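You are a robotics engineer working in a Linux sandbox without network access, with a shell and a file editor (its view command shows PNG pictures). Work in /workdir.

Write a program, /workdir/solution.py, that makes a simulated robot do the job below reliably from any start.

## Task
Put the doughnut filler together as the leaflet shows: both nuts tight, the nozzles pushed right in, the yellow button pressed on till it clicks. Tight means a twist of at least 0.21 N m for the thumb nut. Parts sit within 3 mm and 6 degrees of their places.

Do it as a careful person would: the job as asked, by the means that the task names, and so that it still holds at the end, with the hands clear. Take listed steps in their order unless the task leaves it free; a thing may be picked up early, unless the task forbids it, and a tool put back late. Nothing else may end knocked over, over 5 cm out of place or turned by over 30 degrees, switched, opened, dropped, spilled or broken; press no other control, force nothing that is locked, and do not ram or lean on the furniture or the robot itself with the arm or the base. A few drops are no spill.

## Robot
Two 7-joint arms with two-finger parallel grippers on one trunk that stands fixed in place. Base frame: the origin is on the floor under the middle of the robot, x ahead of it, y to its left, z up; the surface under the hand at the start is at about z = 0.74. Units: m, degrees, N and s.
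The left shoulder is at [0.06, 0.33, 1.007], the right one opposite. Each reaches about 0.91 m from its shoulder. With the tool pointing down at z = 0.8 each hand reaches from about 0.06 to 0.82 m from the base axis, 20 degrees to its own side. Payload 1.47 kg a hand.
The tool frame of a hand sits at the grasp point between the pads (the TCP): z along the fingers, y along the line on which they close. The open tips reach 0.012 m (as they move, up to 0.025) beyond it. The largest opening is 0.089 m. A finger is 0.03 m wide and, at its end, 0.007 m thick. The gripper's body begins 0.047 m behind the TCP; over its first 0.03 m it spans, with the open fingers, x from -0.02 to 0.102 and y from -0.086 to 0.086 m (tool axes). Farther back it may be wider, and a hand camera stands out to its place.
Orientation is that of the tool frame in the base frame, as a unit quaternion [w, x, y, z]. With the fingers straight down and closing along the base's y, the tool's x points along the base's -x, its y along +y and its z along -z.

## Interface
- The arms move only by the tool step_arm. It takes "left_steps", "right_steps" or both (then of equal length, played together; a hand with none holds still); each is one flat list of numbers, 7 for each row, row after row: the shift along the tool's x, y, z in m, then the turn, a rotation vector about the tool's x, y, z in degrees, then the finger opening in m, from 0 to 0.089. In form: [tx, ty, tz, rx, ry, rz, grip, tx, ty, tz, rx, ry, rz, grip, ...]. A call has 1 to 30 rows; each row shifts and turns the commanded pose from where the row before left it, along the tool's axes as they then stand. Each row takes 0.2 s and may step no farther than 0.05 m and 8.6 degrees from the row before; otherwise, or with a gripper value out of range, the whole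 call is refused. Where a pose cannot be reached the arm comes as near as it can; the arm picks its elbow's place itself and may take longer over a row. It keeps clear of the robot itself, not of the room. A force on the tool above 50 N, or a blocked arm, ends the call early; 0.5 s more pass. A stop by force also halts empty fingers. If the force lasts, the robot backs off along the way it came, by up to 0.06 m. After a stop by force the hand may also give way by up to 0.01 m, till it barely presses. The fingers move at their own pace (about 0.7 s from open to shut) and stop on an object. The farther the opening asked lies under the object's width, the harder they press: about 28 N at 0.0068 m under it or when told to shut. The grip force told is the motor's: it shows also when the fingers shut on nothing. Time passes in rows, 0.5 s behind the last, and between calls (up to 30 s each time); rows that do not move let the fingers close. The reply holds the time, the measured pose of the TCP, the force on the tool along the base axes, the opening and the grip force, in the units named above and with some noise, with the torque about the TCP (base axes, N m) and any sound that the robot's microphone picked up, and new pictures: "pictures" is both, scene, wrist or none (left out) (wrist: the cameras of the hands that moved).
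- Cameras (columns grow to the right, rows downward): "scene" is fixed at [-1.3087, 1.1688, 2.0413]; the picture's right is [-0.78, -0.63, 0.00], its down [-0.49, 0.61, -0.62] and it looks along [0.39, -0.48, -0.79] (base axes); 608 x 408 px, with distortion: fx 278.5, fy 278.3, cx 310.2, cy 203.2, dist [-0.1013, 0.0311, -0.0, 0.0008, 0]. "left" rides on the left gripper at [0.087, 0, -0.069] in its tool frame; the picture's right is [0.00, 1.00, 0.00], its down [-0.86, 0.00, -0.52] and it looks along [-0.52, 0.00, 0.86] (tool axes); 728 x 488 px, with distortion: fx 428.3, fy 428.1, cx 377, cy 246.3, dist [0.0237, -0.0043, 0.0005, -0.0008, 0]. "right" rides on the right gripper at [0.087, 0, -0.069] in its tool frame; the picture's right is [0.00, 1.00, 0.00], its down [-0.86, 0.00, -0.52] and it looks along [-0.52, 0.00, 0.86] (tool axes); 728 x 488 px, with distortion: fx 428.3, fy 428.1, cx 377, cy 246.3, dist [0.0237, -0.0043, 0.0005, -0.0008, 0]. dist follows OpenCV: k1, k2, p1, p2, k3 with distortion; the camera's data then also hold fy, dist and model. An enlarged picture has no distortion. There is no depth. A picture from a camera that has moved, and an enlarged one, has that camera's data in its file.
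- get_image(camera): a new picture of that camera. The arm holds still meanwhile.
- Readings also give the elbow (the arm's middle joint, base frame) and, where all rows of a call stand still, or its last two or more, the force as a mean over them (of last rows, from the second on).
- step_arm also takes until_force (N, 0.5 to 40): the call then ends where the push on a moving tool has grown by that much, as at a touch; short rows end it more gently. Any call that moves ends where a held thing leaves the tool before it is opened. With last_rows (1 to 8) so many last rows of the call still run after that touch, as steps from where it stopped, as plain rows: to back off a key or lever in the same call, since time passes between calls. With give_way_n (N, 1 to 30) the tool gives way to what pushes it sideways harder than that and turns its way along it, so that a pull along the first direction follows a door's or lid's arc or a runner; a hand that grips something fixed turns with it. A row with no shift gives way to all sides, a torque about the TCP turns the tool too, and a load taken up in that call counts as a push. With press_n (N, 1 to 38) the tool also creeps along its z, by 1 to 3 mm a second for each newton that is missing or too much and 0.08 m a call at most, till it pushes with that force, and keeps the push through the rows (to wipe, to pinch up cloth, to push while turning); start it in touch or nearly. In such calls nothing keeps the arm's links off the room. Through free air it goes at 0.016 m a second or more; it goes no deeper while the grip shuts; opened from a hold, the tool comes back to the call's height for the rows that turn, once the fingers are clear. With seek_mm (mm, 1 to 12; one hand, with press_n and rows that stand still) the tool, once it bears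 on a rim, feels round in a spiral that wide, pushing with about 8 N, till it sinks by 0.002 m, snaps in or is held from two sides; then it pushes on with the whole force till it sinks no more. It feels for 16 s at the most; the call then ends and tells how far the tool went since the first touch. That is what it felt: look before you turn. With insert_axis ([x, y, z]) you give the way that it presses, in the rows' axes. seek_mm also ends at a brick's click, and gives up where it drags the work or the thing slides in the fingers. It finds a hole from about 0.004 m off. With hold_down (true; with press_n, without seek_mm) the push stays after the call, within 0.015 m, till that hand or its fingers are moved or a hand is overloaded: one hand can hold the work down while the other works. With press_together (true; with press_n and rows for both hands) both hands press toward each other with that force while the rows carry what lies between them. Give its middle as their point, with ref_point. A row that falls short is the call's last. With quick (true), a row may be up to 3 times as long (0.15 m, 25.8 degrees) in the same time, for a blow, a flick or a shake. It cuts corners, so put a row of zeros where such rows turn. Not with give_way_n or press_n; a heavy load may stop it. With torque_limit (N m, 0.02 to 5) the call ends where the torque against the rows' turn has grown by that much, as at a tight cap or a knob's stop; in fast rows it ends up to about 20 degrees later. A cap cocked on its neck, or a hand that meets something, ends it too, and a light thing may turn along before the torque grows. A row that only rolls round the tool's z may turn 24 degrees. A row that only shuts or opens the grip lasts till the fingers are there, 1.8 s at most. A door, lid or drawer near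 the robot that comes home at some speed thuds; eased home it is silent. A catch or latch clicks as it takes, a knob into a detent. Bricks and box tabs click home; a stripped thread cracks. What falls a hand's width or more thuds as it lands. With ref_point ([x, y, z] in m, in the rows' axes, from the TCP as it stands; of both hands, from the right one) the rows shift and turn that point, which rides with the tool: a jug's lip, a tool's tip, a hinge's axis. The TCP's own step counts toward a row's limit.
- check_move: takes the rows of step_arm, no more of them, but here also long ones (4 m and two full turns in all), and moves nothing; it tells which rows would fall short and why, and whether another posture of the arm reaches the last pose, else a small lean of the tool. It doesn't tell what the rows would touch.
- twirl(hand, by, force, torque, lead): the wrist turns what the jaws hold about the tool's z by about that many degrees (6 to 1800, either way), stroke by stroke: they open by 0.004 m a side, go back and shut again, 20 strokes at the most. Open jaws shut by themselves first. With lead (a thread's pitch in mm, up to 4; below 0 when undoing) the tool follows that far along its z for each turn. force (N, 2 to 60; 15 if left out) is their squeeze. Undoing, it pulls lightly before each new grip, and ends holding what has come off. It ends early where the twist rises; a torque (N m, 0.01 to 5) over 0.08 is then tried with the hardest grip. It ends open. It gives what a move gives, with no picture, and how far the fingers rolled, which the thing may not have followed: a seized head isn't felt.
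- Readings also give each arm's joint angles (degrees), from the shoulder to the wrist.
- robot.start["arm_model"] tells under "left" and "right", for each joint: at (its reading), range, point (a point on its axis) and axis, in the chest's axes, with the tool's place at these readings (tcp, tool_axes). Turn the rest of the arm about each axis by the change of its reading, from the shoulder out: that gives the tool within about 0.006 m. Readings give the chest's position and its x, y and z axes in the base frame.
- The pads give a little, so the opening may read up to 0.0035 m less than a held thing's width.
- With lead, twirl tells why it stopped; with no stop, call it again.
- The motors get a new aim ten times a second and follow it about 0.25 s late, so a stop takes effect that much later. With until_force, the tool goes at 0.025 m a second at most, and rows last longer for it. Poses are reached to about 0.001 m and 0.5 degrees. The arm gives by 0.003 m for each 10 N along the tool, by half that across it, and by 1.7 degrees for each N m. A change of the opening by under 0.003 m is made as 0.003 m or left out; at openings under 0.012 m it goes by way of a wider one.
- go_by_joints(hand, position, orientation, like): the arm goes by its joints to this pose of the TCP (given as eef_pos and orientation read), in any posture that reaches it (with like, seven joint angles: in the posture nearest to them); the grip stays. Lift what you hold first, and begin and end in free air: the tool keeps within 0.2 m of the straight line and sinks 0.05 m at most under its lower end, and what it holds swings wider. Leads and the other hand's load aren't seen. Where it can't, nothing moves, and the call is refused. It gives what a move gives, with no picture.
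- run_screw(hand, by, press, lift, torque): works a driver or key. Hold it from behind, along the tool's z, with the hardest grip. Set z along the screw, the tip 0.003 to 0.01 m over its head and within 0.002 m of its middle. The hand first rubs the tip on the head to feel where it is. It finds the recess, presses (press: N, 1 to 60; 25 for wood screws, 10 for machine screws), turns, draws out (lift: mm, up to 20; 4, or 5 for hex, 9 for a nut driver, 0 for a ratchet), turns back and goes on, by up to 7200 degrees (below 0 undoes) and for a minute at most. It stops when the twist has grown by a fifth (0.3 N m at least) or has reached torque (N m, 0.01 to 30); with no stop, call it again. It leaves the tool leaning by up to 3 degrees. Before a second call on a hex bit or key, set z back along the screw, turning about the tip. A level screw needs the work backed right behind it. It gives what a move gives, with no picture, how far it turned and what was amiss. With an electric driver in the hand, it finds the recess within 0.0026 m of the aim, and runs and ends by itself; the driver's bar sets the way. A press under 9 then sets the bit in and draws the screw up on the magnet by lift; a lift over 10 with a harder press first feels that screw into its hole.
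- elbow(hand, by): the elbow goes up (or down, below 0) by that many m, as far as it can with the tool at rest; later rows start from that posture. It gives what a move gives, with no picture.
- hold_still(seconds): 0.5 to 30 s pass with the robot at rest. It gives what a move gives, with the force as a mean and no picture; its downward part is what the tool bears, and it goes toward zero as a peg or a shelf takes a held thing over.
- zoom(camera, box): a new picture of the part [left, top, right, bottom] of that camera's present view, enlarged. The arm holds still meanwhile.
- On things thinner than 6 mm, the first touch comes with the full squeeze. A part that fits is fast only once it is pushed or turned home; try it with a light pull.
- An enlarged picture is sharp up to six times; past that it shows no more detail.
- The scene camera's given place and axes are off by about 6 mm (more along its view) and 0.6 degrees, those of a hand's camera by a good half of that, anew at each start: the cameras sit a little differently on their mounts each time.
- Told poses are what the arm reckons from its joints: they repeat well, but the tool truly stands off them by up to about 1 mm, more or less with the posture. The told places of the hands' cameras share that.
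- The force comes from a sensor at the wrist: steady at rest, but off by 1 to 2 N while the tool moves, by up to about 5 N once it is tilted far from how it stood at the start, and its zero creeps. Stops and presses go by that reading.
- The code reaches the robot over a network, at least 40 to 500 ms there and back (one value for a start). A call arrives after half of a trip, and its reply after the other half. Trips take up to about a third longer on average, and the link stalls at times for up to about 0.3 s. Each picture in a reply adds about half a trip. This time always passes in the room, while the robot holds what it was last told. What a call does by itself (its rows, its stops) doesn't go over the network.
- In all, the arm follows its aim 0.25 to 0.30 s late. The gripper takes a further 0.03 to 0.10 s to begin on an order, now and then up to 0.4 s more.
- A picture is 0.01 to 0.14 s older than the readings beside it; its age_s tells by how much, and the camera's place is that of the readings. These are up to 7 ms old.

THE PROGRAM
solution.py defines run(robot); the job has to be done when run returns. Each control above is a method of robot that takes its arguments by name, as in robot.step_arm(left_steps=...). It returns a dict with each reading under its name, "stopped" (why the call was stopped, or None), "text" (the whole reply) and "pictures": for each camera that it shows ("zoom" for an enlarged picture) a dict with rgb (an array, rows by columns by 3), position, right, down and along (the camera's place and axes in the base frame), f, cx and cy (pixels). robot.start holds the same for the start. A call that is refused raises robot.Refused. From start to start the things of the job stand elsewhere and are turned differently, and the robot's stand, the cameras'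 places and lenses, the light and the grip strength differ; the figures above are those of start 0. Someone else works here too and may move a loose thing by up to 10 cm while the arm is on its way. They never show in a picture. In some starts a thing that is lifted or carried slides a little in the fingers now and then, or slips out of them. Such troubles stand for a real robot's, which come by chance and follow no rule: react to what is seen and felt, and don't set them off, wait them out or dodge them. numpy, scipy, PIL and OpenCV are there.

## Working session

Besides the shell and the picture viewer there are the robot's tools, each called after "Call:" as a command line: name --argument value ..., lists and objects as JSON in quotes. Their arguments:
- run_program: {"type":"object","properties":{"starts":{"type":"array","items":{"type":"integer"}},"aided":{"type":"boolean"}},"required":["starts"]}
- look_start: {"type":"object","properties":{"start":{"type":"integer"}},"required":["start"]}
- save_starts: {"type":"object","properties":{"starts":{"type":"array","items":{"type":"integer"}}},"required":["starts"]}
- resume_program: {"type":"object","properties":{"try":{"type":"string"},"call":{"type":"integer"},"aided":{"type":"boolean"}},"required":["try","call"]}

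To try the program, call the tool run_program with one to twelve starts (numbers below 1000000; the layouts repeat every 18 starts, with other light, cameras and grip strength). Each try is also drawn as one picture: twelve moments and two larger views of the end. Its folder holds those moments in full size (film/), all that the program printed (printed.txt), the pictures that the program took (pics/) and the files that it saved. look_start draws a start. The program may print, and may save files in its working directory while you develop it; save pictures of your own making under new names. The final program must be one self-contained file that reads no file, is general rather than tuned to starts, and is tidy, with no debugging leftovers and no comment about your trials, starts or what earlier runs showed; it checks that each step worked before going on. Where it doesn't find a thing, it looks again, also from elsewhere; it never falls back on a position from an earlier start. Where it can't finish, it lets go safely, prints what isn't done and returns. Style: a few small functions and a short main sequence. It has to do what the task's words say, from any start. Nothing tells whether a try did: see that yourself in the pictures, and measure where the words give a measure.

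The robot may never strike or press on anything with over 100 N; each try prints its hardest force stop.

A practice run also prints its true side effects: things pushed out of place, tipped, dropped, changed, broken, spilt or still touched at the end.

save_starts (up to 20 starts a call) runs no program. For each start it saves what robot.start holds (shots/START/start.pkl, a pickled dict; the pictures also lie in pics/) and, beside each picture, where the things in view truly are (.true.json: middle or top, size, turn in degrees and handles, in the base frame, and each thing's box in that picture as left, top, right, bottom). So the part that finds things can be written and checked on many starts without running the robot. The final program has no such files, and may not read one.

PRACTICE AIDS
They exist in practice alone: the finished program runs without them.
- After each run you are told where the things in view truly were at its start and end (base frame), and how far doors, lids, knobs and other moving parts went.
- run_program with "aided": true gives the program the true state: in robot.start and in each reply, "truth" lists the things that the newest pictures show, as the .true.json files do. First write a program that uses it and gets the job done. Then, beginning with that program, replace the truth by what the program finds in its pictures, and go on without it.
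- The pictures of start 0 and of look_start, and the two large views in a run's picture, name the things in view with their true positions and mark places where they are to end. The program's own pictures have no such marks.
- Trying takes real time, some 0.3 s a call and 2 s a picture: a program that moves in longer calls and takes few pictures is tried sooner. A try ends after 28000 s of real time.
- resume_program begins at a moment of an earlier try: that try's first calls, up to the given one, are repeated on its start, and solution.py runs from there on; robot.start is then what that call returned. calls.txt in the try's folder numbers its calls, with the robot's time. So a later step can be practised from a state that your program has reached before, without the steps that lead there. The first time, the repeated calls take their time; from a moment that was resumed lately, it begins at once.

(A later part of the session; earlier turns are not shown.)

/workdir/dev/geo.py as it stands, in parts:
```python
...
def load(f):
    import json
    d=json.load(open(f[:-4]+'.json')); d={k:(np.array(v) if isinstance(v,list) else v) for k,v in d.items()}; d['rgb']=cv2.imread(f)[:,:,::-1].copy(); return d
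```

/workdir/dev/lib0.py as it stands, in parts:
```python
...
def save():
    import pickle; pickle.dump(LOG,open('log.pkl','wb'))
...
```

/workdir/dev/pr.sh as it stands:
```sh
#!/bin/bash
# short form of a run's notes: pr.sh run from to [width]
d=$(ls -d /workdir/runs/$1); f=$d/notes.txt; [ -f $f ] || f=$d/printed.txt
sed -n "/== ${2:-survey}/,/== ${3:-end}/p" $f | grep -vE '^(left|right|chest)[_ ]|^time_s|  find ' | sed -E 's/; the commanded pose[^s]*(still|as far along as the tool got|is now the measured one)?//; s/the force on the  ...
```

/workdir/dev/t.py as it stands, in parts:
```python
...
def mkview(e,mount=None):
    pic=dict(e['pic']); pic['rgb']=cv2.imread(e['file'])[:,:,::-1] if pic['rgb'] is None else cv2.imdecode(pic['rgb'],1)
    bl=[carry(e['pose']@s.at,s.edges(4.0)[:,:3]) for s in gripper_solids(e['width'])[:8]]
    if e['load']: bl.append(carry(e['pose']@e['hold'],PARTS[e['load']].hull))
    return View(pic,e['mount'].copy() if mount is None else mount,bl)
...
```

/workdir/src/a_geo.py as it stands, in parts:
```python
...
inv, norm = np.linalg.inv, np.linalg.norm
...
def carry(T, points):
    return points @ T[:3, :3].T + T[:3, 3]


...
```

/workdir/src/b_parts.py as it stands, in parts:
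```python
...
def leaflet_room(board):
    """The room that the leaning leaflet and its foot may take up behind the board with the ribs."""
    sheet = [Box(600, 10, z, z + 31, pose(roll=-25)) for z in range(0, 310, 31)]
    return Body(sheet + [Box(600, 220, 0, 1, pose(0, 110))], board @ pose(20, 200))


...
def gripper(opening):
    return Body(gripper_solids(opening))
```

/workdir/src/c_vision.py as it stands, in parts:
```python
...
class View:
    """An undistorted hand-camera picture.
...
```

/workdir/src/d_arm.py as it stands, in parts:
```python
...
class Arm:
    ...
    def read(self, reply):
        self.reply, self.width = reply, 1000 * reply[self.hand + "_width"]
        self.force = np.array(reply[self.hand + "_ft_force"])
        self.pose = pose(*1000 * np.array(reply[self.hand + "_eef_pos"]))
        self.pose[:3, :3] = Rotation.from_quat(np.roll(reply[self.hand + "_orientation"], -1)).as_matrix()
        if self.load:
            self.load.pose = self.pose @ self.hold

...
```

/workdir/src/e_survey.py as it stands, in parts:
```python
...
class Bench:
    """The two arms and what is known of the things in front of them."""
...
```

Call:
run_program --starts '[212,220]'

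```text
start 212: the program ran to its end; ended at 1111 s after 393 calls; force stops 0; side effects: none; picture: runs/032_start212/film.png
truly, at the start (base frame, m): doughnut filler base middle [0.545, 0.025, 0.804], turned -29.0 degrees; drip pan middle [0.41, -0.213, 0.772], turned -89.0 degrees; pump block middle [0.624, 0.312, 0.783], turned -93.0 degrees; red valve middle [0.416, -0.343, 0.775], turned -89.0 degrees; green sleeve middle [0.491, -0.341, 0.778], turned -89.0 degrees; gasket middle [0.436, 0.321, 0.771], turned -93.0 degrees; head plate middle [0.528, 0.317, 0.782], turned -93.0 degrees; custard hopper middle [0.657, -0.461, 0.781], turned 177.0 degrees; hopper lid middle [0.642, -0.188, 0.78], turned -89.0 degrees; plunger middle [0.55, -0.29, 0.792], turned -89.0 degrees; filling nozzle middle [0.707, 0.378, 0.779], turned -3.0 degrees; filling nozzle middle [0.701, 0.25, 0.779], turned -3.0 degrees; thumb nut middle [0.487, -0.171, 0.77], turned -89.0 degrees; thumb nut middle [0.489, -0.246, 0.77], turned -89.0 degrees; plunger button middle [0.546, -0.21, 0.776], turned -89.0 degrees; drying board middle [0.539, -0.26, 0.751], turned -89.0 degrees
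truly, at the end (base frame, m): doughnut filler base middle [0.544, 0.028, 0.804], turned -30.0 degrees; drip pan middle [0.525, -0.007, 0.778], turned -30.0 degrees; pump block middle [0.565, 0.062, 0.821], turned -30.0 degrees; red valve middle [0.536, 0.079, 0.839], turned -30.0 degrees; green sleeve middle [0.599, 0.042, 0.842], turned 56.0 degrees; gasket middle [0.564, 0.063, 0.843], turned -30.0 degrees; head plate middle [0.563, 0.062, 0.857], turned -30.0 degrees; custard hopper middle [0.534, 0.079, 0.924], turned -69.0 degrees; hopper lid middle [0.534, 0.079, 1.007], turned 90.0 degrees; plunger middle [0.599, 0.042, 0.874], turned -60.0 degrees; filling nozzle middle [0.565, 0.0, 0.812], turned -30.0 degrees; filling nozzle middle [0.51, 0.031, 0.812], turned -30.0 degrees; thumb nut middle [0.497, 0.101, 0.868], turned -42.0 degrees; thumb nut middle [0.632, 0.023, 0.868], turned -12.0 degrees; plunger button middle [0.599, 0.042, 0.925], turned 60.0 degrees; checked napkin middle [0.492, 0.583, 0.758], its own corners [[0.568, 0.646, 0.741], [0.497, 0.59, 0.741], [0.541, 0.477, 0.741], [0.381, 0.631, 0.741]], 29% lying open
hopper: the hopper is not where it was

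start 220: the program ran to its end; ended at 1087 s after 362 calls; force stops 0; side effects: none; picture: runs/032_start220/film.png
truly, at the start (base frame, m): doughnut filler base middle [0.606, 0.436, 0.804], turned 15.0 degrees; drip pan middle [0.515, 0.199, 0.772], turned -99.0 degrees; pump block middle [0.719, 0.713, 0.783], turned -94.0 degrees; red valve middle [0.498, 0.07, 0.775], turned -99.0 degrees; green sleeve middle [0.572, 0.058, 0.778], turned -99.0 degrees; gasket middle [0.531, 0.726, 0.771], turned -94.0 degrees; head plate middle [0.623, 0.72, 0.782], turned -94.0 degrees; custard hopper middle [0.727, 0.045, 0.817], turned -99.0 degrees; hopper lid middle [0.748, 0.183, 0.78], turned -99.0 degrees; plunger middle [0.639, 0.099, 0.792], turned -99.0 degrees; filling nozzle middle [0.803, 0.776, 0.779], turned -4.0 degrees; filling nozzle middle [0.794, 0.649, 0.779], turned -4.0 degrees; thumb nut middle [0.598, 0.226, 0.77], turned -99.0 degrees; thumb nut middle [0.587, 0.152, 0.77], turned -99.0 degrees; plunger button middle [0.649, 0.178, 0.776], turned -99.0 degrees; drying board middle [0.634, 0.13, 0.751], turned -99.0 degrees
truly, at the end (base frame, m): doughnut filler base middle [0.606, 0.436, 0.804], turned 15.0 degrees; drip pan middle [0.616, 0.398, 0.778], turned 15.0 degrees; pump block middle [0.595, 0.475, 0.821], turned 15.0 degrees; gasket middle [0.595, 0.474, 0.843], turned 15.0 degrees; head plate middle [0.595, 0.475, 0.857], turned 15.0 degrees; custard hopper middle [0.562, 0.466, 0.924], turned 89.0 degrees; hopper lid middle [0.562, 0.466, 1.007], turned 75.0 degrees; thumb nut middle [0.52, 0.455, 0.868], turned 4.0 degrees; plunger button middle [0.634, 0.484, 0.925], turned 15.0 degrees
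truly, parts that move: cream mailer front wall turns from 90 (shut) to 0 (open) degrees: 0 at the start, 0 to 0 on the way, 0 at the end; cream mailer left front ear turns from 90 (shut) to 0 (open) degrees: -0 at the start, -0 to -0 on the way, -0 at the end
```

```bash
cd /workdir && cat dev/t.py; ls dev; bash dev/pr.sh '032_start212' survey block 200; bash dev/pr.sh '032_start212' gasket 'nozzle 1' 200
```

```text
import pickle,time,json,glob,sys,warnings
warnings.simplefilter('ignore')
for f in sorted(glob.glob('/workdir/src/[a-y]_*.py')): exec(open(f).read())
def note(*a): print(*a)
FEAT=[]; FINDS=[]
np.set_printoptions(precision=2,suppress=True,linewidth=200)
def desc(T): return np.r_[T[:3,3],Rotation.from_matrix(T[:3,:3]).as_euler('ZYX',degrees=True)]
def overlay(view,bodies,sc=2,crop=False,masked=True,others=None):
    im=cv2.resize(view.rgb[:,:,::-1],None,fx=sc,fy=sc,interpolation=cv2.INTER_CUBIC); U=[]
    cs,_=cv2.findContours(cv2.resize(view.open,None,fx=sc,fy=sc,interpolation=cv2.INTER_NEAREST),cv2.RETR_LIST,cv2.CHAIN_APPROX_SIMPLE); cv2.drawContours(im,cs,-1,(255,0,255),1)
    for b in bodies:
        P,m,E=(view if masked else view.unmasked()).probe(b,others or bodies); miss=np.where(E[:,np.abs(OFFSETS)<0.9].max(1,initial=0)>0.3,0,9)
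        for u,d in zip(view.project(P)*sc+(sc-1)/2,miss):
            cv2.circle(im,tuple(int(a) for a in np.round(u)),1 if sc<4 else 2,(0,255,0) if abs(d)<0.9 else (0,0,255),-1); U.append(u)
    if crop and U:
        U=np.array(U); a=np.maximum(U.min(0)-15*sc,0).astype(int); b=(U.max(0)+15*sc).astype(int); im=im[a[1]:b[1],a[0]:b[0]]
    return im[::-1,::-1]
def tile(ims,cols,W=880,H=590,out='/workdir/dev/a.png'):
    o=[]
    for im in ims:
        k=min(W/im.shape[1],H/im.shape[0]); im=cv2.resize(im,(int(im.shape[1]*k),int(im.shape[0]*k)),interpolation=cv2.INTER_AREA); c=np.zeros((H,W,3),np.uint8); c[:im.shape[0],:im.shape[1]]=im; o.append(c)
    while len(o)%cols: o.append(o[0]*0)
    cv2.imwrite(out,np.vstack([np.hstack(o[i:i+cols]) for i in range(0,len(o),cols)]))
PARTS=make_parts()
def mkview(e,mount=None):
    pic=dict(e['pic']); pic['rgb']=cv2.imread(e['file'])[:,:,::-1] if pic['rgb'] is None else cv2.imdecode(pic['rgb'],1)
    bl=[carry(e['pose']@s.at,s.edges(4.0)[:,:3]) for s in gripper_solids(e['width'])[:8]]
    if e['load']: bl.append(carry(e['pose']@e['hold'],PARTS[e['load']].hull))
    return View(pic,e['mount'].copy() if mount is None else mount,bl)
def loadlog(run):
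    d=glob.glob(f'/workdir/runs/{run}/')[0]; L=pickle.load(open(d+'log.pkl','rb'))
    for e,f in zip(L,sorted([f for f in glob.glob(d+'pics/*.png') if '/000_' not in f],key=lambda f:int(f.split('/')[-1].split('_')[0]))): e['file']=f
    return L
class FakeRobot:
    start=pickle.load(open('/workdir/shots/0/start.pkl','rb'))
def replay_survey(run):
    L=loadlog(run); bench=Bench(FakeRobot); A={a.hand:a for a in bench.arms}
    V={a:[mkview(e,a.mount) for e in L if e['boards'][0] is None and e['hand']==a.hand] for a in bench.arms}
    read_survey(bench,V)
    return L,bench,V
def scene_of(e):
    B=[]
    for n,T in e['poses'].items():
        if T is not None: PARTS[n].pose=T; B.append(PARTS[n])
    return B
def show(run,idx,cols=3,W=660,H=443,names=None,sc=2,crop=False,nxt=1):
    L=loadlog(run); ims=[]
    for i in idx:
        e=L[i]; v=mkview(e); later=L[min(i+nxt,len(L)-1)]
        B=scene_of(later)
        if e['load']: PARTS[e['load']].pose=e['pose']@(later['hold'] if later['load']==e['load'] else e['hold'])
        im=overlay(v,[b for b in B if names is None or b.name in names],sc,crop,others=B).copy()
        cv2.putText(im,str(i),(10,50),0,1.6,(0,255,255),3); ims.append(im)
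    tile(ims,cols,W,H)
def show2(run,items,cols=3,W=620,H=520,sc=4,nxt=1):
    """items: (index, names); held parts are drawn unmasked"""
    L=loadlog(run); ims=[]
    for i,names in items:
        e=L[i]; v=mkview(e); later=L[min(i+nxt,len(L)-1)]; B=scene_of(later if nxt else e)
        held=e['load'] in names
        if e['load']: PARTS[e['load']].pose=e['pose']@e['hold']
        im=overlay(v,[b for b in B if b.name in names],sc,True,masked=not held,others=B).copy()
        k=min(W/im.shape[1],H/im.shape[0]); cv2.putText(im,str(i),(10,int(30/k)),0,1/k,(0,255,255),int(2/k)+1); ims.append(im)
    tile(ims,cols,W,H)
a.png
b.png
ba.py
build.sh
c.png
cal13.pkl
calv.py
corr_left.npy
corr_right.npy
dims.py
drop.py
ed.py
f2.py
fam.py
final_031.py
fitdims.py
geo.py
h1.py
hs.py
kin.py
lay.py
lib0.py
lint.py
m1.py
m2.py
m3.py
m4.py
mem.log
mk.py
mock.py
mont.py
o1.txt
o2.txt
ov0.png
ov1.png
ov2.png
pr.sh
r1.py
r2.py
r3.py
r4.py
r5.py
r6.py
r7.py
st.py
t.py
t1.py
t2.py
t3.py
t4.py
t5.py
t6.py
t7.py
w1.py
w2.py
w3.py
w4.py
w5.py
why.py
x1.py
x2.py
x3.py
x4.py
x5.py
x6.py
y1.py
z1.py
z2.py
[31 71s] == survey 21:21:33 cpu 19
[31 71s] pull room 89.19908644119128 {0: 0}
[31 71s] == pan 21:21:36 cpu 22
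[34 96s] pick pan left lean 0 view 14 q 0.71 moved [-0.33 -0.56 -0. 0.02 -0. -0. ]
[37 100s] gripped 56.099999999999994 25.0 force [ 0.2 0. -0.1] off [ 0.16 -0.16 0.01 -0.09 -0.24 -0.08]
[38 100s] held view 15 q 0.67 side [-0. -0.09 -0. 0.03 0. 0. ] seen [-0.22 0.07 0.31 0.12 -0.24 0.01]
[39 102s] lifted 56.099999999999994 force [-0.1 0.1 -1. ]
[41 106s] carried [90. 99. 99. 99. 89.] off 0.6 [ 48.1 28. -14.2 99.2 8.7 54.1 1.7]
[42 107s] machine view [16] q 0.65 moved [-0.57 -1.53 0.85 0.04]
[42 107s] hold view 16 q 0.47 0.61 slid 0.6 [-0.13 0.01 0.29 -0.29 0.14 0.03]
[44 110s] machine view [16, 17] q 0.61 moved [ 0.12 0.11 -0.07 -0.06]
[44 110s] hold view 17 q 0.43 0.57 slid 0.6 [ 0.1 -0.12 0.21 -0.26 0.04 0.11]
[46 114s] lowered False short 0.2 off [ 0.54 0.48 -0. 0.14 0.05 -0.09] [-0.6 0.1 2.4] [0.14, 0.01, 0.01] 
[49 117s] machine view [18] q 0.58 moved [-0.21 0.48 -0.57 0.36]
[49 117s] placed view [18] q 0.61 misfit [ 1.08 -0.45 0.23]
[49 117s] == block 21:22:29 cpu 23
[113 232s] == gasket 21:25:20 cpu 30
[117 242s] pick gasket left lean 0 view 36 q 0.66 moved [ 1.12 -1.08 0. 0.01 0. -0. ]
[120 246s] gripped 51.9 22.3 force [ 0.1 -0.1 0.4] off [-0.14 0.07 -0.39 -0.09 -0.09 0.24]
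[121 247s] held view 37 q 0.73 side [-0. -0. -0. -0.13 -0. 0. ] seen [ 0.73 0.1 -0.79 0.09 -0.04 -0.04]
[122 248s] lifted 51.9 force [-0.1 0.3 -0.7]
[124 253s] carried [ 80. 96. 146. 171. 173. 173.] off 0.4 [20.2 22.5 9.6 97. -4.8 60.7 2.6]
[125 254s] machine view [38] q 0.66 moved [-1.55 -0.05 -0.84 0.14]
[125 254s] hold view 38 q 0.56 0.64 slid 0.3 [-0.06 -0.1 0.3 -0.03 -0. -0.01]
[127 258s] lowered True short 7.8 off [ 0.36 0.07 -0. 0.29 0.09 0.23] [ 0. 0.3 -0.1] [-0.05, 0.01, 0.01] 
[128 276s] sought False short -0.9 off [-1.79 0.1 0. -2.33 0.39 -0.05] [ 5. -1.5 3.8] [-0.05, -0.09, -1.22] 
[130 279s] go: off by 5.3
[132 280s] machine view [39] q 0.54 moved [-0.02 0. -0.09 -0.11]
[132 280s] placed view [39] q 0.81 misfit [0.42 1.42 0.65]
[132 280s] == plate 21:27:28 cpu 32
[136 288s] pick plate left lean 0 view 40 q 0.50 moved [ 0.53 -0.97 0. 0.04 0. -0. ]
[139 291s] gripped 56.099999999999994 22.8 force [-0.1 0.3 1.1] off [-0.37 -0.59 0.41 -0.14 -0.08 0.08]
[140 292s] held view 41 q 0.72 side [ 0. -0.36 -0. -0.07 -0. 0. ] seen [ 1.23 -0.19 -0.91 -0.01 -0.18 0.1 ]
[141 294s] lifted 56.099999999999994 force [-0.1 0.3 -2.3]
[143 299s] carried [ 81. 98. 148. 161. 170. 170.] off 0.4 [ 1.5 25.5 31.8 96.9 -15.1 62.1 9.7]
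[144 300s] machine view [42] q 0.61 moved [-0.06 0.14 0.23 0.13]
[144 300s] hold view 42 q 0.41 0.61 slid 0.5 [ 0.31 -0.13 0.26 -0.05 0.08 0.02]
[146 304s] lowered True short 8.3 off [ 0.23 0.32 -0. -0.05 -0.08 0.11] [ 0.1 0.1 -2. ] [-0.01, 0.05, 0.02] 
[147 322s] sought False short -1.2 off [-0.19 1.23 -0. 0.54 -0.08 0.11] [ 2.1 -2.3 1.7] [0.13, -0.04, 0.04] 
[149 325s] go: off by 2.4
[151 326s] machine view [43] q 0.49 moved [ 0.22 -0.21 -0.1 -0.16]
[151 326s] placed view [43] q 0.66 misfit [0.73 2.29 0.3 ]
[158 341s] machine view [43, 44, 45, 46] q 0.44 moved [ 0.13 0.28 0.16 -0.16]
[158 341s] placed view [43, 44, 45, 46] q 0.61 misfit [0.96 1.66 0.14]
[158 341s] == nut 1 21:31:09 cpu 36
[162 351s] pick nut 1 right lean 0 view 47 q 0.47 moved [ 0.61 -0.66 0. -0.32 -0. 0. ]
[165 356s] gripped 27.900000000000002 21.9 force [ 0. -0.2 0.4] off [-0.15 0.21 0.15 0.29 0.11 -0.02]
[166 357s] held view 48 q 0.27 side [-0. 0. -0. -0.08 -0. 0. ] seen [-0.06 0.04 -0.21 -0. -0.75 -0.02]
[167 358s] lifted 27.900000000000002 force [ 0.2 -0.2 -0.1]
[169 363s] carried [ 89. 89. 97. 114. 179. 195.] off 0.3 [ 31.7 29.7 17. 83.2 -9.3 68.2 -25.8]
[170 364s] machine view [49] q 0.57 moved [ 0.39 -0.29 1.23 -0.06]
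[170 364s] searched fingers q 0.36 0.37
[170 364s] hold view 49 q 0.18 0.36 slid 1.8 [ 0.19 0.34 -0.64 -0.01 1.73 -0.26]
[172 370s] lowered True short 0.7 off [ 0.14 0.05 -0. 0.12 0.13 -0.1 ] [0.3 0.2 0.5] [0.0, 0.03, 0.0] 
[173 413s] twirled fingers rolled: 720.0 | strokes: 5 at [ 0.1 0. -1.9] 42.0 [ 0. -0.3 0.3]
[175 463s] twirled fingers rolled: 720.0 | strokes: 5 at [ 0.1 0.1 -5.8] 42.0 [0.2 0.1 0.2]
[178 466s] machine view [50] q 0.52 moved [ 0.08 -0.01 -0.43 0.14]
[178 466s] placed view [50] q 0.58 misfit [0.18 0.48 0.77]
[178 466s] == nut 2 21:36:50 cpu 40
[182 474s] pick nut 2 right lean 0 view 51 q 0.63 moved [ 0.86 -0.29 0. -0.19 -0. 0. ]
[185 478s] gripped 28.8 22.0 force [-0.1 -0.2 0.1] off [-0.06 0.34 0.25 -0.17 -0.1 0.06]
[186 479s] held view 52 q 0.36 side [-0. 0.54 -0. -0.04 -0. 0. ] seen [ 0.07 0.02 -0.51 -0. -0.51 -0.02]
[187 481s] lifted 28.8 force [ 0. -0.4 -0.3]
[189 486s] carried [107. 117. 117. 97. 137. 180. 197.] off 1.0 [ 23.4 46.4 15.8 55.6 -11.7 79.4 -114.8]
[190 487s] machine view [53] q 0.50 moved [-0.44 0.56 0.5 -0.25]
[190 487s] hold view 53 q 0.28 0.41 slid 1.1 [ 0.04 0.16 -0.74 -0.02 0.83 -0.01]
[192 491s] lowered True short -0.0 off [-0.42 0.41 0. -0.15 -0.04 0.02] [0.3 0.3 0.6] [-0.02, -0.03, 0.0] 
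[193 532s] twirled fingers rolled: 720.0 | strokes: 5 at [-0.6 0.5 -1.7] 42.9 [-0.1 -0.2 0.1]
[195 583s] twirled fingers rolled: 720.0 | strokes: 6 at [-0.5 0.4 -4. ] 42.9 [ 0.1 -0.1 0. ]
[197 634s] twirled fingers rolled: 720.0 | strokes: 6 at [-0.5 0.3 -7.5] 42.9 [ 0. -0.3 -0.1]
[199 646s] twirled fingers rolled: 1.0 | strokes: 2 | stopped: the twist at the wrist rose to the torque asked for at [ 0.6 -0.8 -6.6] 42.9 [ 0.2 -0.3 -0.3]
[201 649s] machine view [54] q 0.55 moved [ 0.41 -0.36 -0.28 0.35]
[201 649s] placed view [54] q 0.58 misfit [ 0.23 -0.33 0.71]
[201 649s] == nut 1b 21:45:58 cpu 42
[205 655s] pick nut 1 right lean 0 view 55 q 0.57 moved [ 0.25 -0.73 0. -1.72 -0. 0. ]
[208 660s] gripped 27.900000000000002 21.4 force [-0.1 -0.1 -0.2] off [ 0.07 -0.11 0. -0.13 0.09 -0.07]
[209 701s] twirled fingers rolled: 720.0 | strokes: 5 at [ 0.2 0.2 -2.4] 42.0 [-0.1 -0.3 -0.2]
[211 722s] twirled fingers rolled: 1.0 | strokes: 2 | stopped: the twist at the wrist rose to the torque asked for at [ 0.1 0.4 -2.2] 42.0 [ 0.2 -0.3 -0.3]
[213 724s] machine view [56] q 0.52 moved [-0.09 -0.27 -0.12 -0.25]
[213 724s] placed view [56] q 0.58 misfit [0.07 0.17 0.75]
[213 724s] == nozzle 1 21:48:49 cpu 43
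```

```bash
cd /workdir && cat src/d_arm.py; bash dev/pr.sh '032_start220' 'nozzle 1' plunger 220
```

```text
# ---------------------------------------------------------------- the arms

CAMERA = pose(87, 0, -69, pitch=-31.1) @ pose(yaw=90)
WIDE = 89.0
JOINT_RANGES = np.array([[-140, 140], [-80, 118], [-175, 175], [38, 181], [-175, 175], [-95, 178], [-175, 175.0]])
UPPER_ARM, FOREARM, WRIST = np.array([[52.5, 0, 293], [-77.5, 0, 342.5], [-76, 0, 247]])
FOREARM_TUBE = Body([Cone(62, z, 62, z + 30, pose(FOREARM[0])) for z in range(120, 390, 30)])


def about(axis, angles):
    return Rotation.from_rotvec(np.outer(angles, np.eye(3)[axis])).as_matrix()


def posture(side, T):
    """The easiest joint angles for this tool pose and their strain (inf if out of reach); side is +1 for left."""
    q7 = np.radians(np.arange(-174, 175, 2.0)).repeat(2)
    R6 = T[:3, :3] @ np.diag([-1, -1, 1]) @ about(2, -q7)
    d6 = (T[:3, 3] - shoulder(side)) @ R6 - WRIST
    with np.errstate(invalid="ignore"):
        cosine = ((d6 ** 2).sum(1) - UPPER_ARM @ UPPER_ARM - FOREARM @ FOREARM) / 2 / norm(UPPER_ARM) / norm(FOREARM)
        q4 = np.arccos(cosine) + np.arctan2(*UPPER_ARM[::2]) - np.arctan2(*FOREARM[::2])
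        d4 = about(1, -np.nan_to_num(q4)) @ UPPER_ARM + FOREARM
        swing = np.arccos(d4[:, 2] / np.hypot(d6[:, 0], d6[:, 2]))
    q6 = np.arctan2(-d6[:, 0], d6[:, 2]) + np.resize([1, -1], len(q7)) * swing
    solved = np.isfinite(q4 + q6)
    if not solved.any():
        return None, np.inf
    q4, q6, q7, d4, d6, R6 = (a[solved] for a in (q4, q6, q7, d4, d6, R6))
    d5 = np.einsum("nij,nj->ni", about(1, q6), d6)
    q5 = np.arctan2(-d5[:, 1] * d4[:, 0], d5[:, 0] * d4[:, 0])
    R3 = R6 @ about(1, -q6) @ about(2, -q5) @ about(1, -q4)
    q = np.c_[np.arctan2(R3[:, 1, 2], R3[:, 0, 2]), np.arccos(np.clip(R3[:, 2, 2], -1, 1)),
              np.arctan2(R3[:, 2, 1], -R3[:, 2, 0]), q4, q5, q6, q7]
    q = np.degrees(q) * np.resize([-side, 1], 7)
    q = np.vstack([q, q * [1, -1, 1, 1, 1, 1, 1] + [180, 0, 180, 0, 0, 0, 0]])
    middle = JOINT_RANGES.mean(1)
    q = (q - middle + 180) % 360 - 180 + middle
    room = np.minimum(q - JOINT_RANGES[:, 0], JOINT_RANGES[:, 1] - q)
    strain = (q[:, 2] / 60) ** 2 + (q[:, 4] / 60) ** 2 + (np.maximum(0, 20 - room) ** 2).sum(1) / 200
    strain[(room.min(1) < 0) | (strain > 4)] = np.inf
    return q[strain.argmin()], strain.min()


def shoulder(side):
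    return np.array([60, 330 * side, 1007.0])


def elbow(side, T):
    """The forearm's pose for this tool pose."""
    q = posture(side, T)[0]
    return pose(*shoulder(side), -side * q[0], q[1]) @ pose(yaw=-side * q[2]) @ pose(*UPPER_ARM, 0, q[3])


class Arm:
    def __init__(self, robot, hand):
        self.robot, self.hand, self.side = robot, hand, 1 if hand == "left" else -1
        self.mount, self.opening = np.zeros(6), WIDE
        self.load, self.grasp = None, None      # the held part and how it was pinched
        self.hold = None                        # its pose in the tool frame
        self.seen = None                        # that pose as the camera alone makes it out
        self.origin = None                      # where the held part was taken from
        self.heard = ""                         # the sounds since this was last cleared
        self.read(robot.start)
        self.aim = self.pose                    # the commanded pose

    def read(self, reply):
        self.reply, self.width = reply, 1000 * reply[self.hand + "_width"]
        self.force = np.array(reply[self.hand + "_ft_force"])
        self.pose = pose(*1000 * np.array(reply[self.hand + "_eef_pos"]))
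        self.pose[:3, :3] = Rotation.from_quat(np.roll(reply[self.hand + "_orientation"], -1)).as_matrix()
        if self.load:
            self.load.pose = self.pose @ self.hold

    def call(self, control, aim=None, **arguments):
        """Works a control that is meant to end at `aim`; returns why it stopped early, if it did."""
        try:
            self.read(getattr(self.robot, control)(**arguments))
        except self.robot.Refused as refusal:
            raise NoWay(f"{control} was refused: {refusal}") from None
        self.aim = self.pose if aim is None or self.reply["stopped"] or self.off(aim) > 8 else aim
        self.heard += "".join(line for line in self.reply["text"].splitlines() if line.startswith("heard"))
        if self.load and (not self.grips() or "left the tool" in (self.reply["stopped"] or "")):
            part, self.load = self.load, None
            raise Setback(f"the {part.name} slipped out of the fingers")
        return self.reply["stopped"]

    def grips(self):
        return self.width > max(0.8, self.grasp.width - 5)

    def play(self, rows, aim=None, **options):
        """Plays rows of (shift, turn) at the present opening."""
        steps = [float(v) for row in rows for v in (*np.divide(row[:3], 1000), *row[3:], self.opening / 1000)]
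        return self.call("step_arm", aim, **{self.hand + "_steps": steps}, **options)

    def follow(self, poses, **options):
        for first in range(0, len(poses), 30):
            leg = poses[first:first + 30]
            rows = [np.r_[(B - A)[:3, 3] @ A[:3, :3], turn_between(A, B)] for A, B in zip([self.aim, *leg], leg)]
            if self.play(rows, leg[-1], **options) or self.off(leg[-1]) > 8:
                break
        return self.reply["stopped"]

    def path(self, T, pace, roll=0.0):
        """Poses on the straight way to T, `pace` mm apart; so much of the turn is made by rolling the wrist."""
        unrolled = T @ pose(yaw=-roll)
        rows = max(norm((T - self.aim)[:3, 3]) / pace, (norm(turn_between(self.aim, unrolled)) + abs(roll)) / 7)
        return [between(self.aim, unrolled, s) @ pose(yaw=s * roll) for s in np.linspace(0, 1, int(rows + 2))[1:]]

    def feel(self, T, pace, force):
        """Moves toward T till something pushes back with this force."""
        return self.follow(self.path(T, pace), until_force=force)

    def go(self, T, pace=35.0, **options):
        """Glides through free air and makes sure of getting there."""
        stopped = self.follow(self.path(T, pace), **options)
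        for _ in range(3):
            if not stopped and self.off(T) > 2:
                note("  go: off by %.1f" % self.off(T))  #DEV
                self.aim = self.pose
                stopped = self.follow(self.path(T, 10), **options)
        if stopped or self.off(T) > 8:
            raise Setback(f"the {self.hand} hand did not arrive ({stopped or 'out of reach'})")

    def off(self, T):
        return max(norm((T - self.pose)[:3, 3]), norm(turn_between(self.pose, T)))

    def swing(self, T):
        """Goes by the joints; for use between poses high over the table."""
        joints, strain = posture(self.side, T)
        if strain == np.inf:
            raise NoWay(f"the {self.hand} hand cannot reach that far")
        orientation = np.roll(Rotation.from_matrix(T[:3, :3]).as_quat(), 1)
        if self.call("go_by_joints", T, hand=self.hand, position=(T[:3, 3] / 1000).tolist(),
                     orientation=orientation.tolist(), like=joints.tolist()):
            raise Setback(f"the {self.hand} arm was stopped: {self.reply['stopped']}")

    def grip(self, opening):
        self.opening = float(np.clip(opening, 0, WIDE))
        self.play(np.zeros((1, 6)), self.aim)

    def look(self):
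        self.play(np.zeros((1, 6)), self.aim, pictures="wrist")
        picture = self.reply["pictures"][self.hand]
        blockers = [carry(self.pose, cloud) for cloud in gripper(round(self.width)).clouds[:8]]
        if self.load:
            blockers.append(carry(self.load.pose, self.load.hull))
        return View(picture, self.mount, blockers)

    def outward(self, point):
        """The bearing of a point from this arm's shoulder."""
        dx, dy, _ = point - shoulder(self.side)
        return np.degrees(np.arctan2(dy, dx))

    def viewpoint(self, target, turn, height):
        """A tool pose, at least `height` up, whose camera looks at the target from about overhead."""
        for lean, tilt in itertools.product(range(0, 60, 8), (15, 30)):
            T = pose(*target, self.outward(target), -lean) @ pose(yaw=turn, pitch=tilt) @ DOWN
            sight = (T @ CAMERA)[:3, 2]
            T = shifted(T, -T[:3, :3] @ CAMERA[:3, 3])
            T = shifted(T, sight * (height - T[2, 3]) / sight[2])
            if sight[2] < -0.6 and posture(self.side, T)[1] < 1.5:
                return T
        return None
[203 708s] == nozzle 1 21:44:34 cpu 51
[207 716s] pick nozzle 1 left lean 30 view 55 q 0.61 moved [-0. 0.26 -0.54 -0. 0. 0.05]
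[210 720s] gripped 16.7 17.8 force [ 0.6 -0.6 0. ] off [-0.29 0.19 -0.24 0.08 0.22 0.2 ]
[211 721s] held view 56 q 0.36 side [-0. 0.47 -0. 0.13 -0. -0. ] seen [-1.11 0.04 0.66 -0.03 -0.58 -0.01]
[212 723s] lifted 16.7 force [ 0.6 -0.5 -0.6]
[214 728s] carried [ 96. 121. 171. 196. 195. 194. 177.] off 1.0 [-10.7 13.9 5.6 108.3 -1.2 57.7 -79.6]
[215 729s] machine view [57] q 0.55 moved [ 0.23 -0.41 0.34 0.1 ]
[215 729s] host moved [-0.2 -0. -0.01 -0. ]
[215 729s] searched fingers q 0.38 0.38
[215 729s] hold view 57 q 0.18 0.38 slid 0.7 [-0.05 -0.41 0.15 -0. -0.39 0.14]
[217 737s] machine view [57, 58] q 0.52 moved [-0.06 0.05 -0.07 0. ]
[217 737s] host moved [-0.08 -0. 0.04 0. ]
[217 737s] hold view 58 q 0.40 0.41 slid 1.7 [ 1.14 0.02 -1.11 -0.01 0.15 -0.01]
[219 742s] lowered False short -0.3 off [-0.01 0.38 1.44 0.22 0.21 -0.02] [ 1.1 -0.3 -0.2] [0.08, 0.11, 0.0] 
[220 745s] pushed 10 [ 1.72 -0.27 0.97] [ 5. -9.3 -1.1]
[222 748s] go: off by 8.3
[224 750s] machine view [59] q 0.54 moved [-0.02 0.43 0.02 -0.25]
[224 750s] placed view [59] q 0.44 misfit [ 0.51 -0.11 2.4 ]
[224 750s] == nozzle 2 21:45:42 cpu 57
[224 750s] shift 1 to [546.21 311.36 749.5 -90. 50. -90. ]
[228 769s] pick nozzle 2 left lean 48 view 60 q 0.48 moved [-0. 0.16 -0.16 0. 0. -0.02]
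[231 773s] gripped 16.7 18.2 force [0.7 0.1 0. ] off [ 0.46 0.12 0.31 -0.02 -0.03 -0.02]
[232 774s] held view 61 q 0.39 side [-0. 0.69 -0. 0.19 -0. -0. ] seen [ 0.08 0.01 -0.14 -0. -0.3 -0. ]
[233 776s] lifted 16.7 force [ 0.4 0. -0.6]
[235 784s] carried [ 96. 96. 98. 120. 162. 205. 208. 204. 165. 136.] off 0.3 [ 13.5 46.5 -18.9 69.8 11.9 96.1 -5.1]
[247 809s] FIND nozzle 2 0.54 round [592.18 311.08] at [590.88 310.33 748.5 ] [88.71 -0. 90. ]
[250 827s] pick nozzle 2 left lean 5 view 65 q 0.31 moved [-0.12 0. 0.51 -0. 0.89 0. ]
[253 832s] gripped 16.7 17.2 force [ 0.5 -0.2 0.7] off [ 0.01 -0.3 -0.06 -0.06 0.21 0.04]
[254 832s] held view 66 q 0.21 side [ 0. 0.52 -0. 1.29 -0. -0. ] seen [-0.16 -0.01 0.25 0.01 -1.07 0. ]
[255 834s] lifted 16.7 force [0. 0.1 0.2]
[257 840s] carried [ 87. 117. 132. 133. 133. 163.] off 0.5 [-15.3 27.4 10.9 91.3 -5.5 61.8 -76.6]
[258 840s] machine view [67] q 0.50 moved [-0.09 -0.5 0.42 0.06]
[258 840s] host moved [-0.16 -0. -0.76 -0. ]
[258 840s] searched fingers q 0.34 0.40
[258 840s] hold view 67 q 0.19 0.34 slid 5.1 [-0.71 -0.47 1.7 -1.03 -3.15 0.3 ]
[260 847s] machine view [67, 68] q 0.46 moved [ 0.07 0.15 -0.09 0.01]
[260 847s] host moved [-0.23 0. 0.43 -0. ]
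[260 847s] hold view 68 q 0.34 0.42 slid 5.1 [ 0.42 -0.1 -1.47 -0.16 3.62 0.03]
[262 852s] lowered False short 1.8 off [-0.05 -0.18 0.89 0.2 -0.15 -0.22] [ 1.6 -4.1 0. ] [0.07, 0.13, 0.01] 
[263 855s] pushed 10 [ 2.27 -2.26 0.59] [ 4.4 -9.1 -1.6]
[265 858s] go: off by 7.8
[267 860s] machine view [69] q 0.45 moved [-0.18 0.59 0.04 0.03]
[267 860s] placed view [69] q 0.57 misfit [0.79 0.63 2.89]
[267 860s] == plunger 21:48:20 cpu 86
```

```bash
cd /workdir && cat > dev/fin.py <<'EOF'
# views from a final-build run, with the calibration of a logged run of the same start
exec(open('/workdir/dev/t.py').read())
def finview(run,name,L,width=60):
    d=f'/workdir/runs/{run}/pics/{name}'; hand=name.split('_')[1]
    pic=json.load(open(d+'.json')); pic['rgb']=cv2.imread(d+'.png')[:,:,::-1]
    e=[e for e in L if e['hand']==hand][-1]
    v0=mkview(e); cam=inv(e['pose'])@v0.told
    v=View(pic,e['mount'].copy(),[]); tool=v.told@inv(cam)
    v=View(pic,e['mount'].copy(),[carry(tool,c) for c in gripper(width).clouds[:8]]); v.index=name; v.tool=tool
    return v
def benchat(run,name):
    c=pickle.load(open(f'/workdir/runs/{run}/ckpt.pkl','rb'))[name]; bench=Bench(FakeRobot)
    for n,T in c['poses'].items(): bench.parts[n].pose=T
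    for b,T in zip(bench.boards,c['boards']): b.pose=T
    bench.machine=[bench.parts[n] for n in c['machine']]; bench.keep_out.append(leaflet_room(bench.boards[0].pose))
    return bench
EOF
ls runs/031_start220/pics/*.png | sed 's/.*\///' | tr '\n' ' '
python3 -c "
from PIL import Image
import glob
fs=sorted(glob.glob('runs/031_start220/pics/*.png'))[-26:-10]
W=Image.new('RGB',(364*4,244*4))
for i,n in enumerate(fs):
    W.paste(Image.open(n).convert('RGB').resize((364,244)),(364*(i%4),244*(i//4)))
W.save('/tmp/a.png'); print(); print([f.split('/')[-1] for f in fs])
fs=sorted(glob.glob('runs/031_start212/pics/*.png'))[17:29]
W=Image.new('RGB',(485*3,325*4))
for i,n in enumerate(fs):
    W.paste(Image.open(n).convert('RGB').resize((485,325)),(485*(i%3),325*(i//3)))
W.save('/tmp/b.png'); print([f.split('/')[-1] for f in fs])
"; sed -n 31,66p runs/031_start212/calls.txt | tr '\n' ';'
```

```text
000_left.png 000_right.png 000_scene.png 004_left.png 006_left.png 009_left.png 014_right.png 016_right.png 019_right.png 022_right.png 024_right.png 028_right.png 030_right.png 034_left.png 037_left.png 040_left.png 042_left.png 046_left.png 051_left.png 056_left.png 058_left.png 064_left.png 069_left.png 074_left.png 079_left.png 081_left.png 087_left.png 091_left.png 096_left.png 101_left.png 103_left.png 109_left.png 113_left.png 118_left.png 123_left.png 125_left.png 130_left.png 134_left.png 136_left.png 138_left.png 142_left.png 146_left.png 151_left.png 157_left.png 161_left.png 165_left.png 170_left.png 175_left.png 180_left.png 184_left.png 189_left.png 199_left.png 203_left.png 207_left.png 212_left.png 226_left.png 230_left.png 240_left.png 244_left.png 248_left.png 253_left.png 255_left.png 262_left.png 265_left.png 267_left.png 269_left.png 273_left.png 277_left.png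 288_left.png 290_left.png 292_left.png 296_left.png 305_left.png 307_left.png 309_left.png 313_left.png 315_left.png 317_left.png 319_left.png 322_left.png 325_left.png 327_left.png 330_left.png 332_left.png 334_left.png 336_left.png 340_left.png 344_left.png 348_left.png 350_left.png 357_left.png 361_left.png 365_left.png 370_left.png 372_left.png 377_left.png 381_left.png 385_left.png 390_left.png 405_left.png 410_left.png 414_left.png 418_left.png 420_left.png 435_left.png 439_left.png 443_left.png 447_left.png 452_left.png 
['332_left.png', '334_left.png', '336_left.png', '340_left.png', '344_left.png', '348_left.png', '350_left.png', '357_left.png', '361_left.png', '365_left.png', '370_left.png', '372_left.png', '377_left.png', '381_left.png', '385_left.png', '390_left.png']
['045_left.png', '050_left.png', '055_left.png', '057_left.png', '068_left.png', '071_left.png', '074_left.png', '076_left.png', '081_right.png', '084_right.png', '086_right.png', '091_left.png']
31 71.7 s step_arm;32 102.8 s go_by_joints;33 104.3 s step_arm;34 105.1 s step_arm;35 106.1 s step_arm;36 108.1 s step_arm;37 109.1 s step_arm;38 109.9 s step_arm;39 111.5 s step_arm;40 112.4 s step_arm;41 117.6 s step_arm;42 118.5 s step_arm;43 120.8 s step_arm;44 121.6 s step_arm;45 123.4 s step_arm;46 125.1 s step_arm;47 136.2 s step_arm;48 140.1 s step_arm;49 141.1 s step_arm;50 142.5 s step_arm;51 143.7 s step_arm;52 144.6 s step_arm;53 146.3 s step_arm;54 148.9 s go_by_joints;55 149.7 s step_arm;56 152.0 s go_by_joints;57 152.8 s step_arm;58 158.8 s go_by_joints;59 159.6 s step_arm;60 161.2 s step_arm;61 163.2 s go_by_joints;62 168.3 s go_by_joints;63 169.1 s step_arm;64 171.3 s go_by_joints;65 172.2 s step_arm;66 178.1 s go_by_joints;
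```

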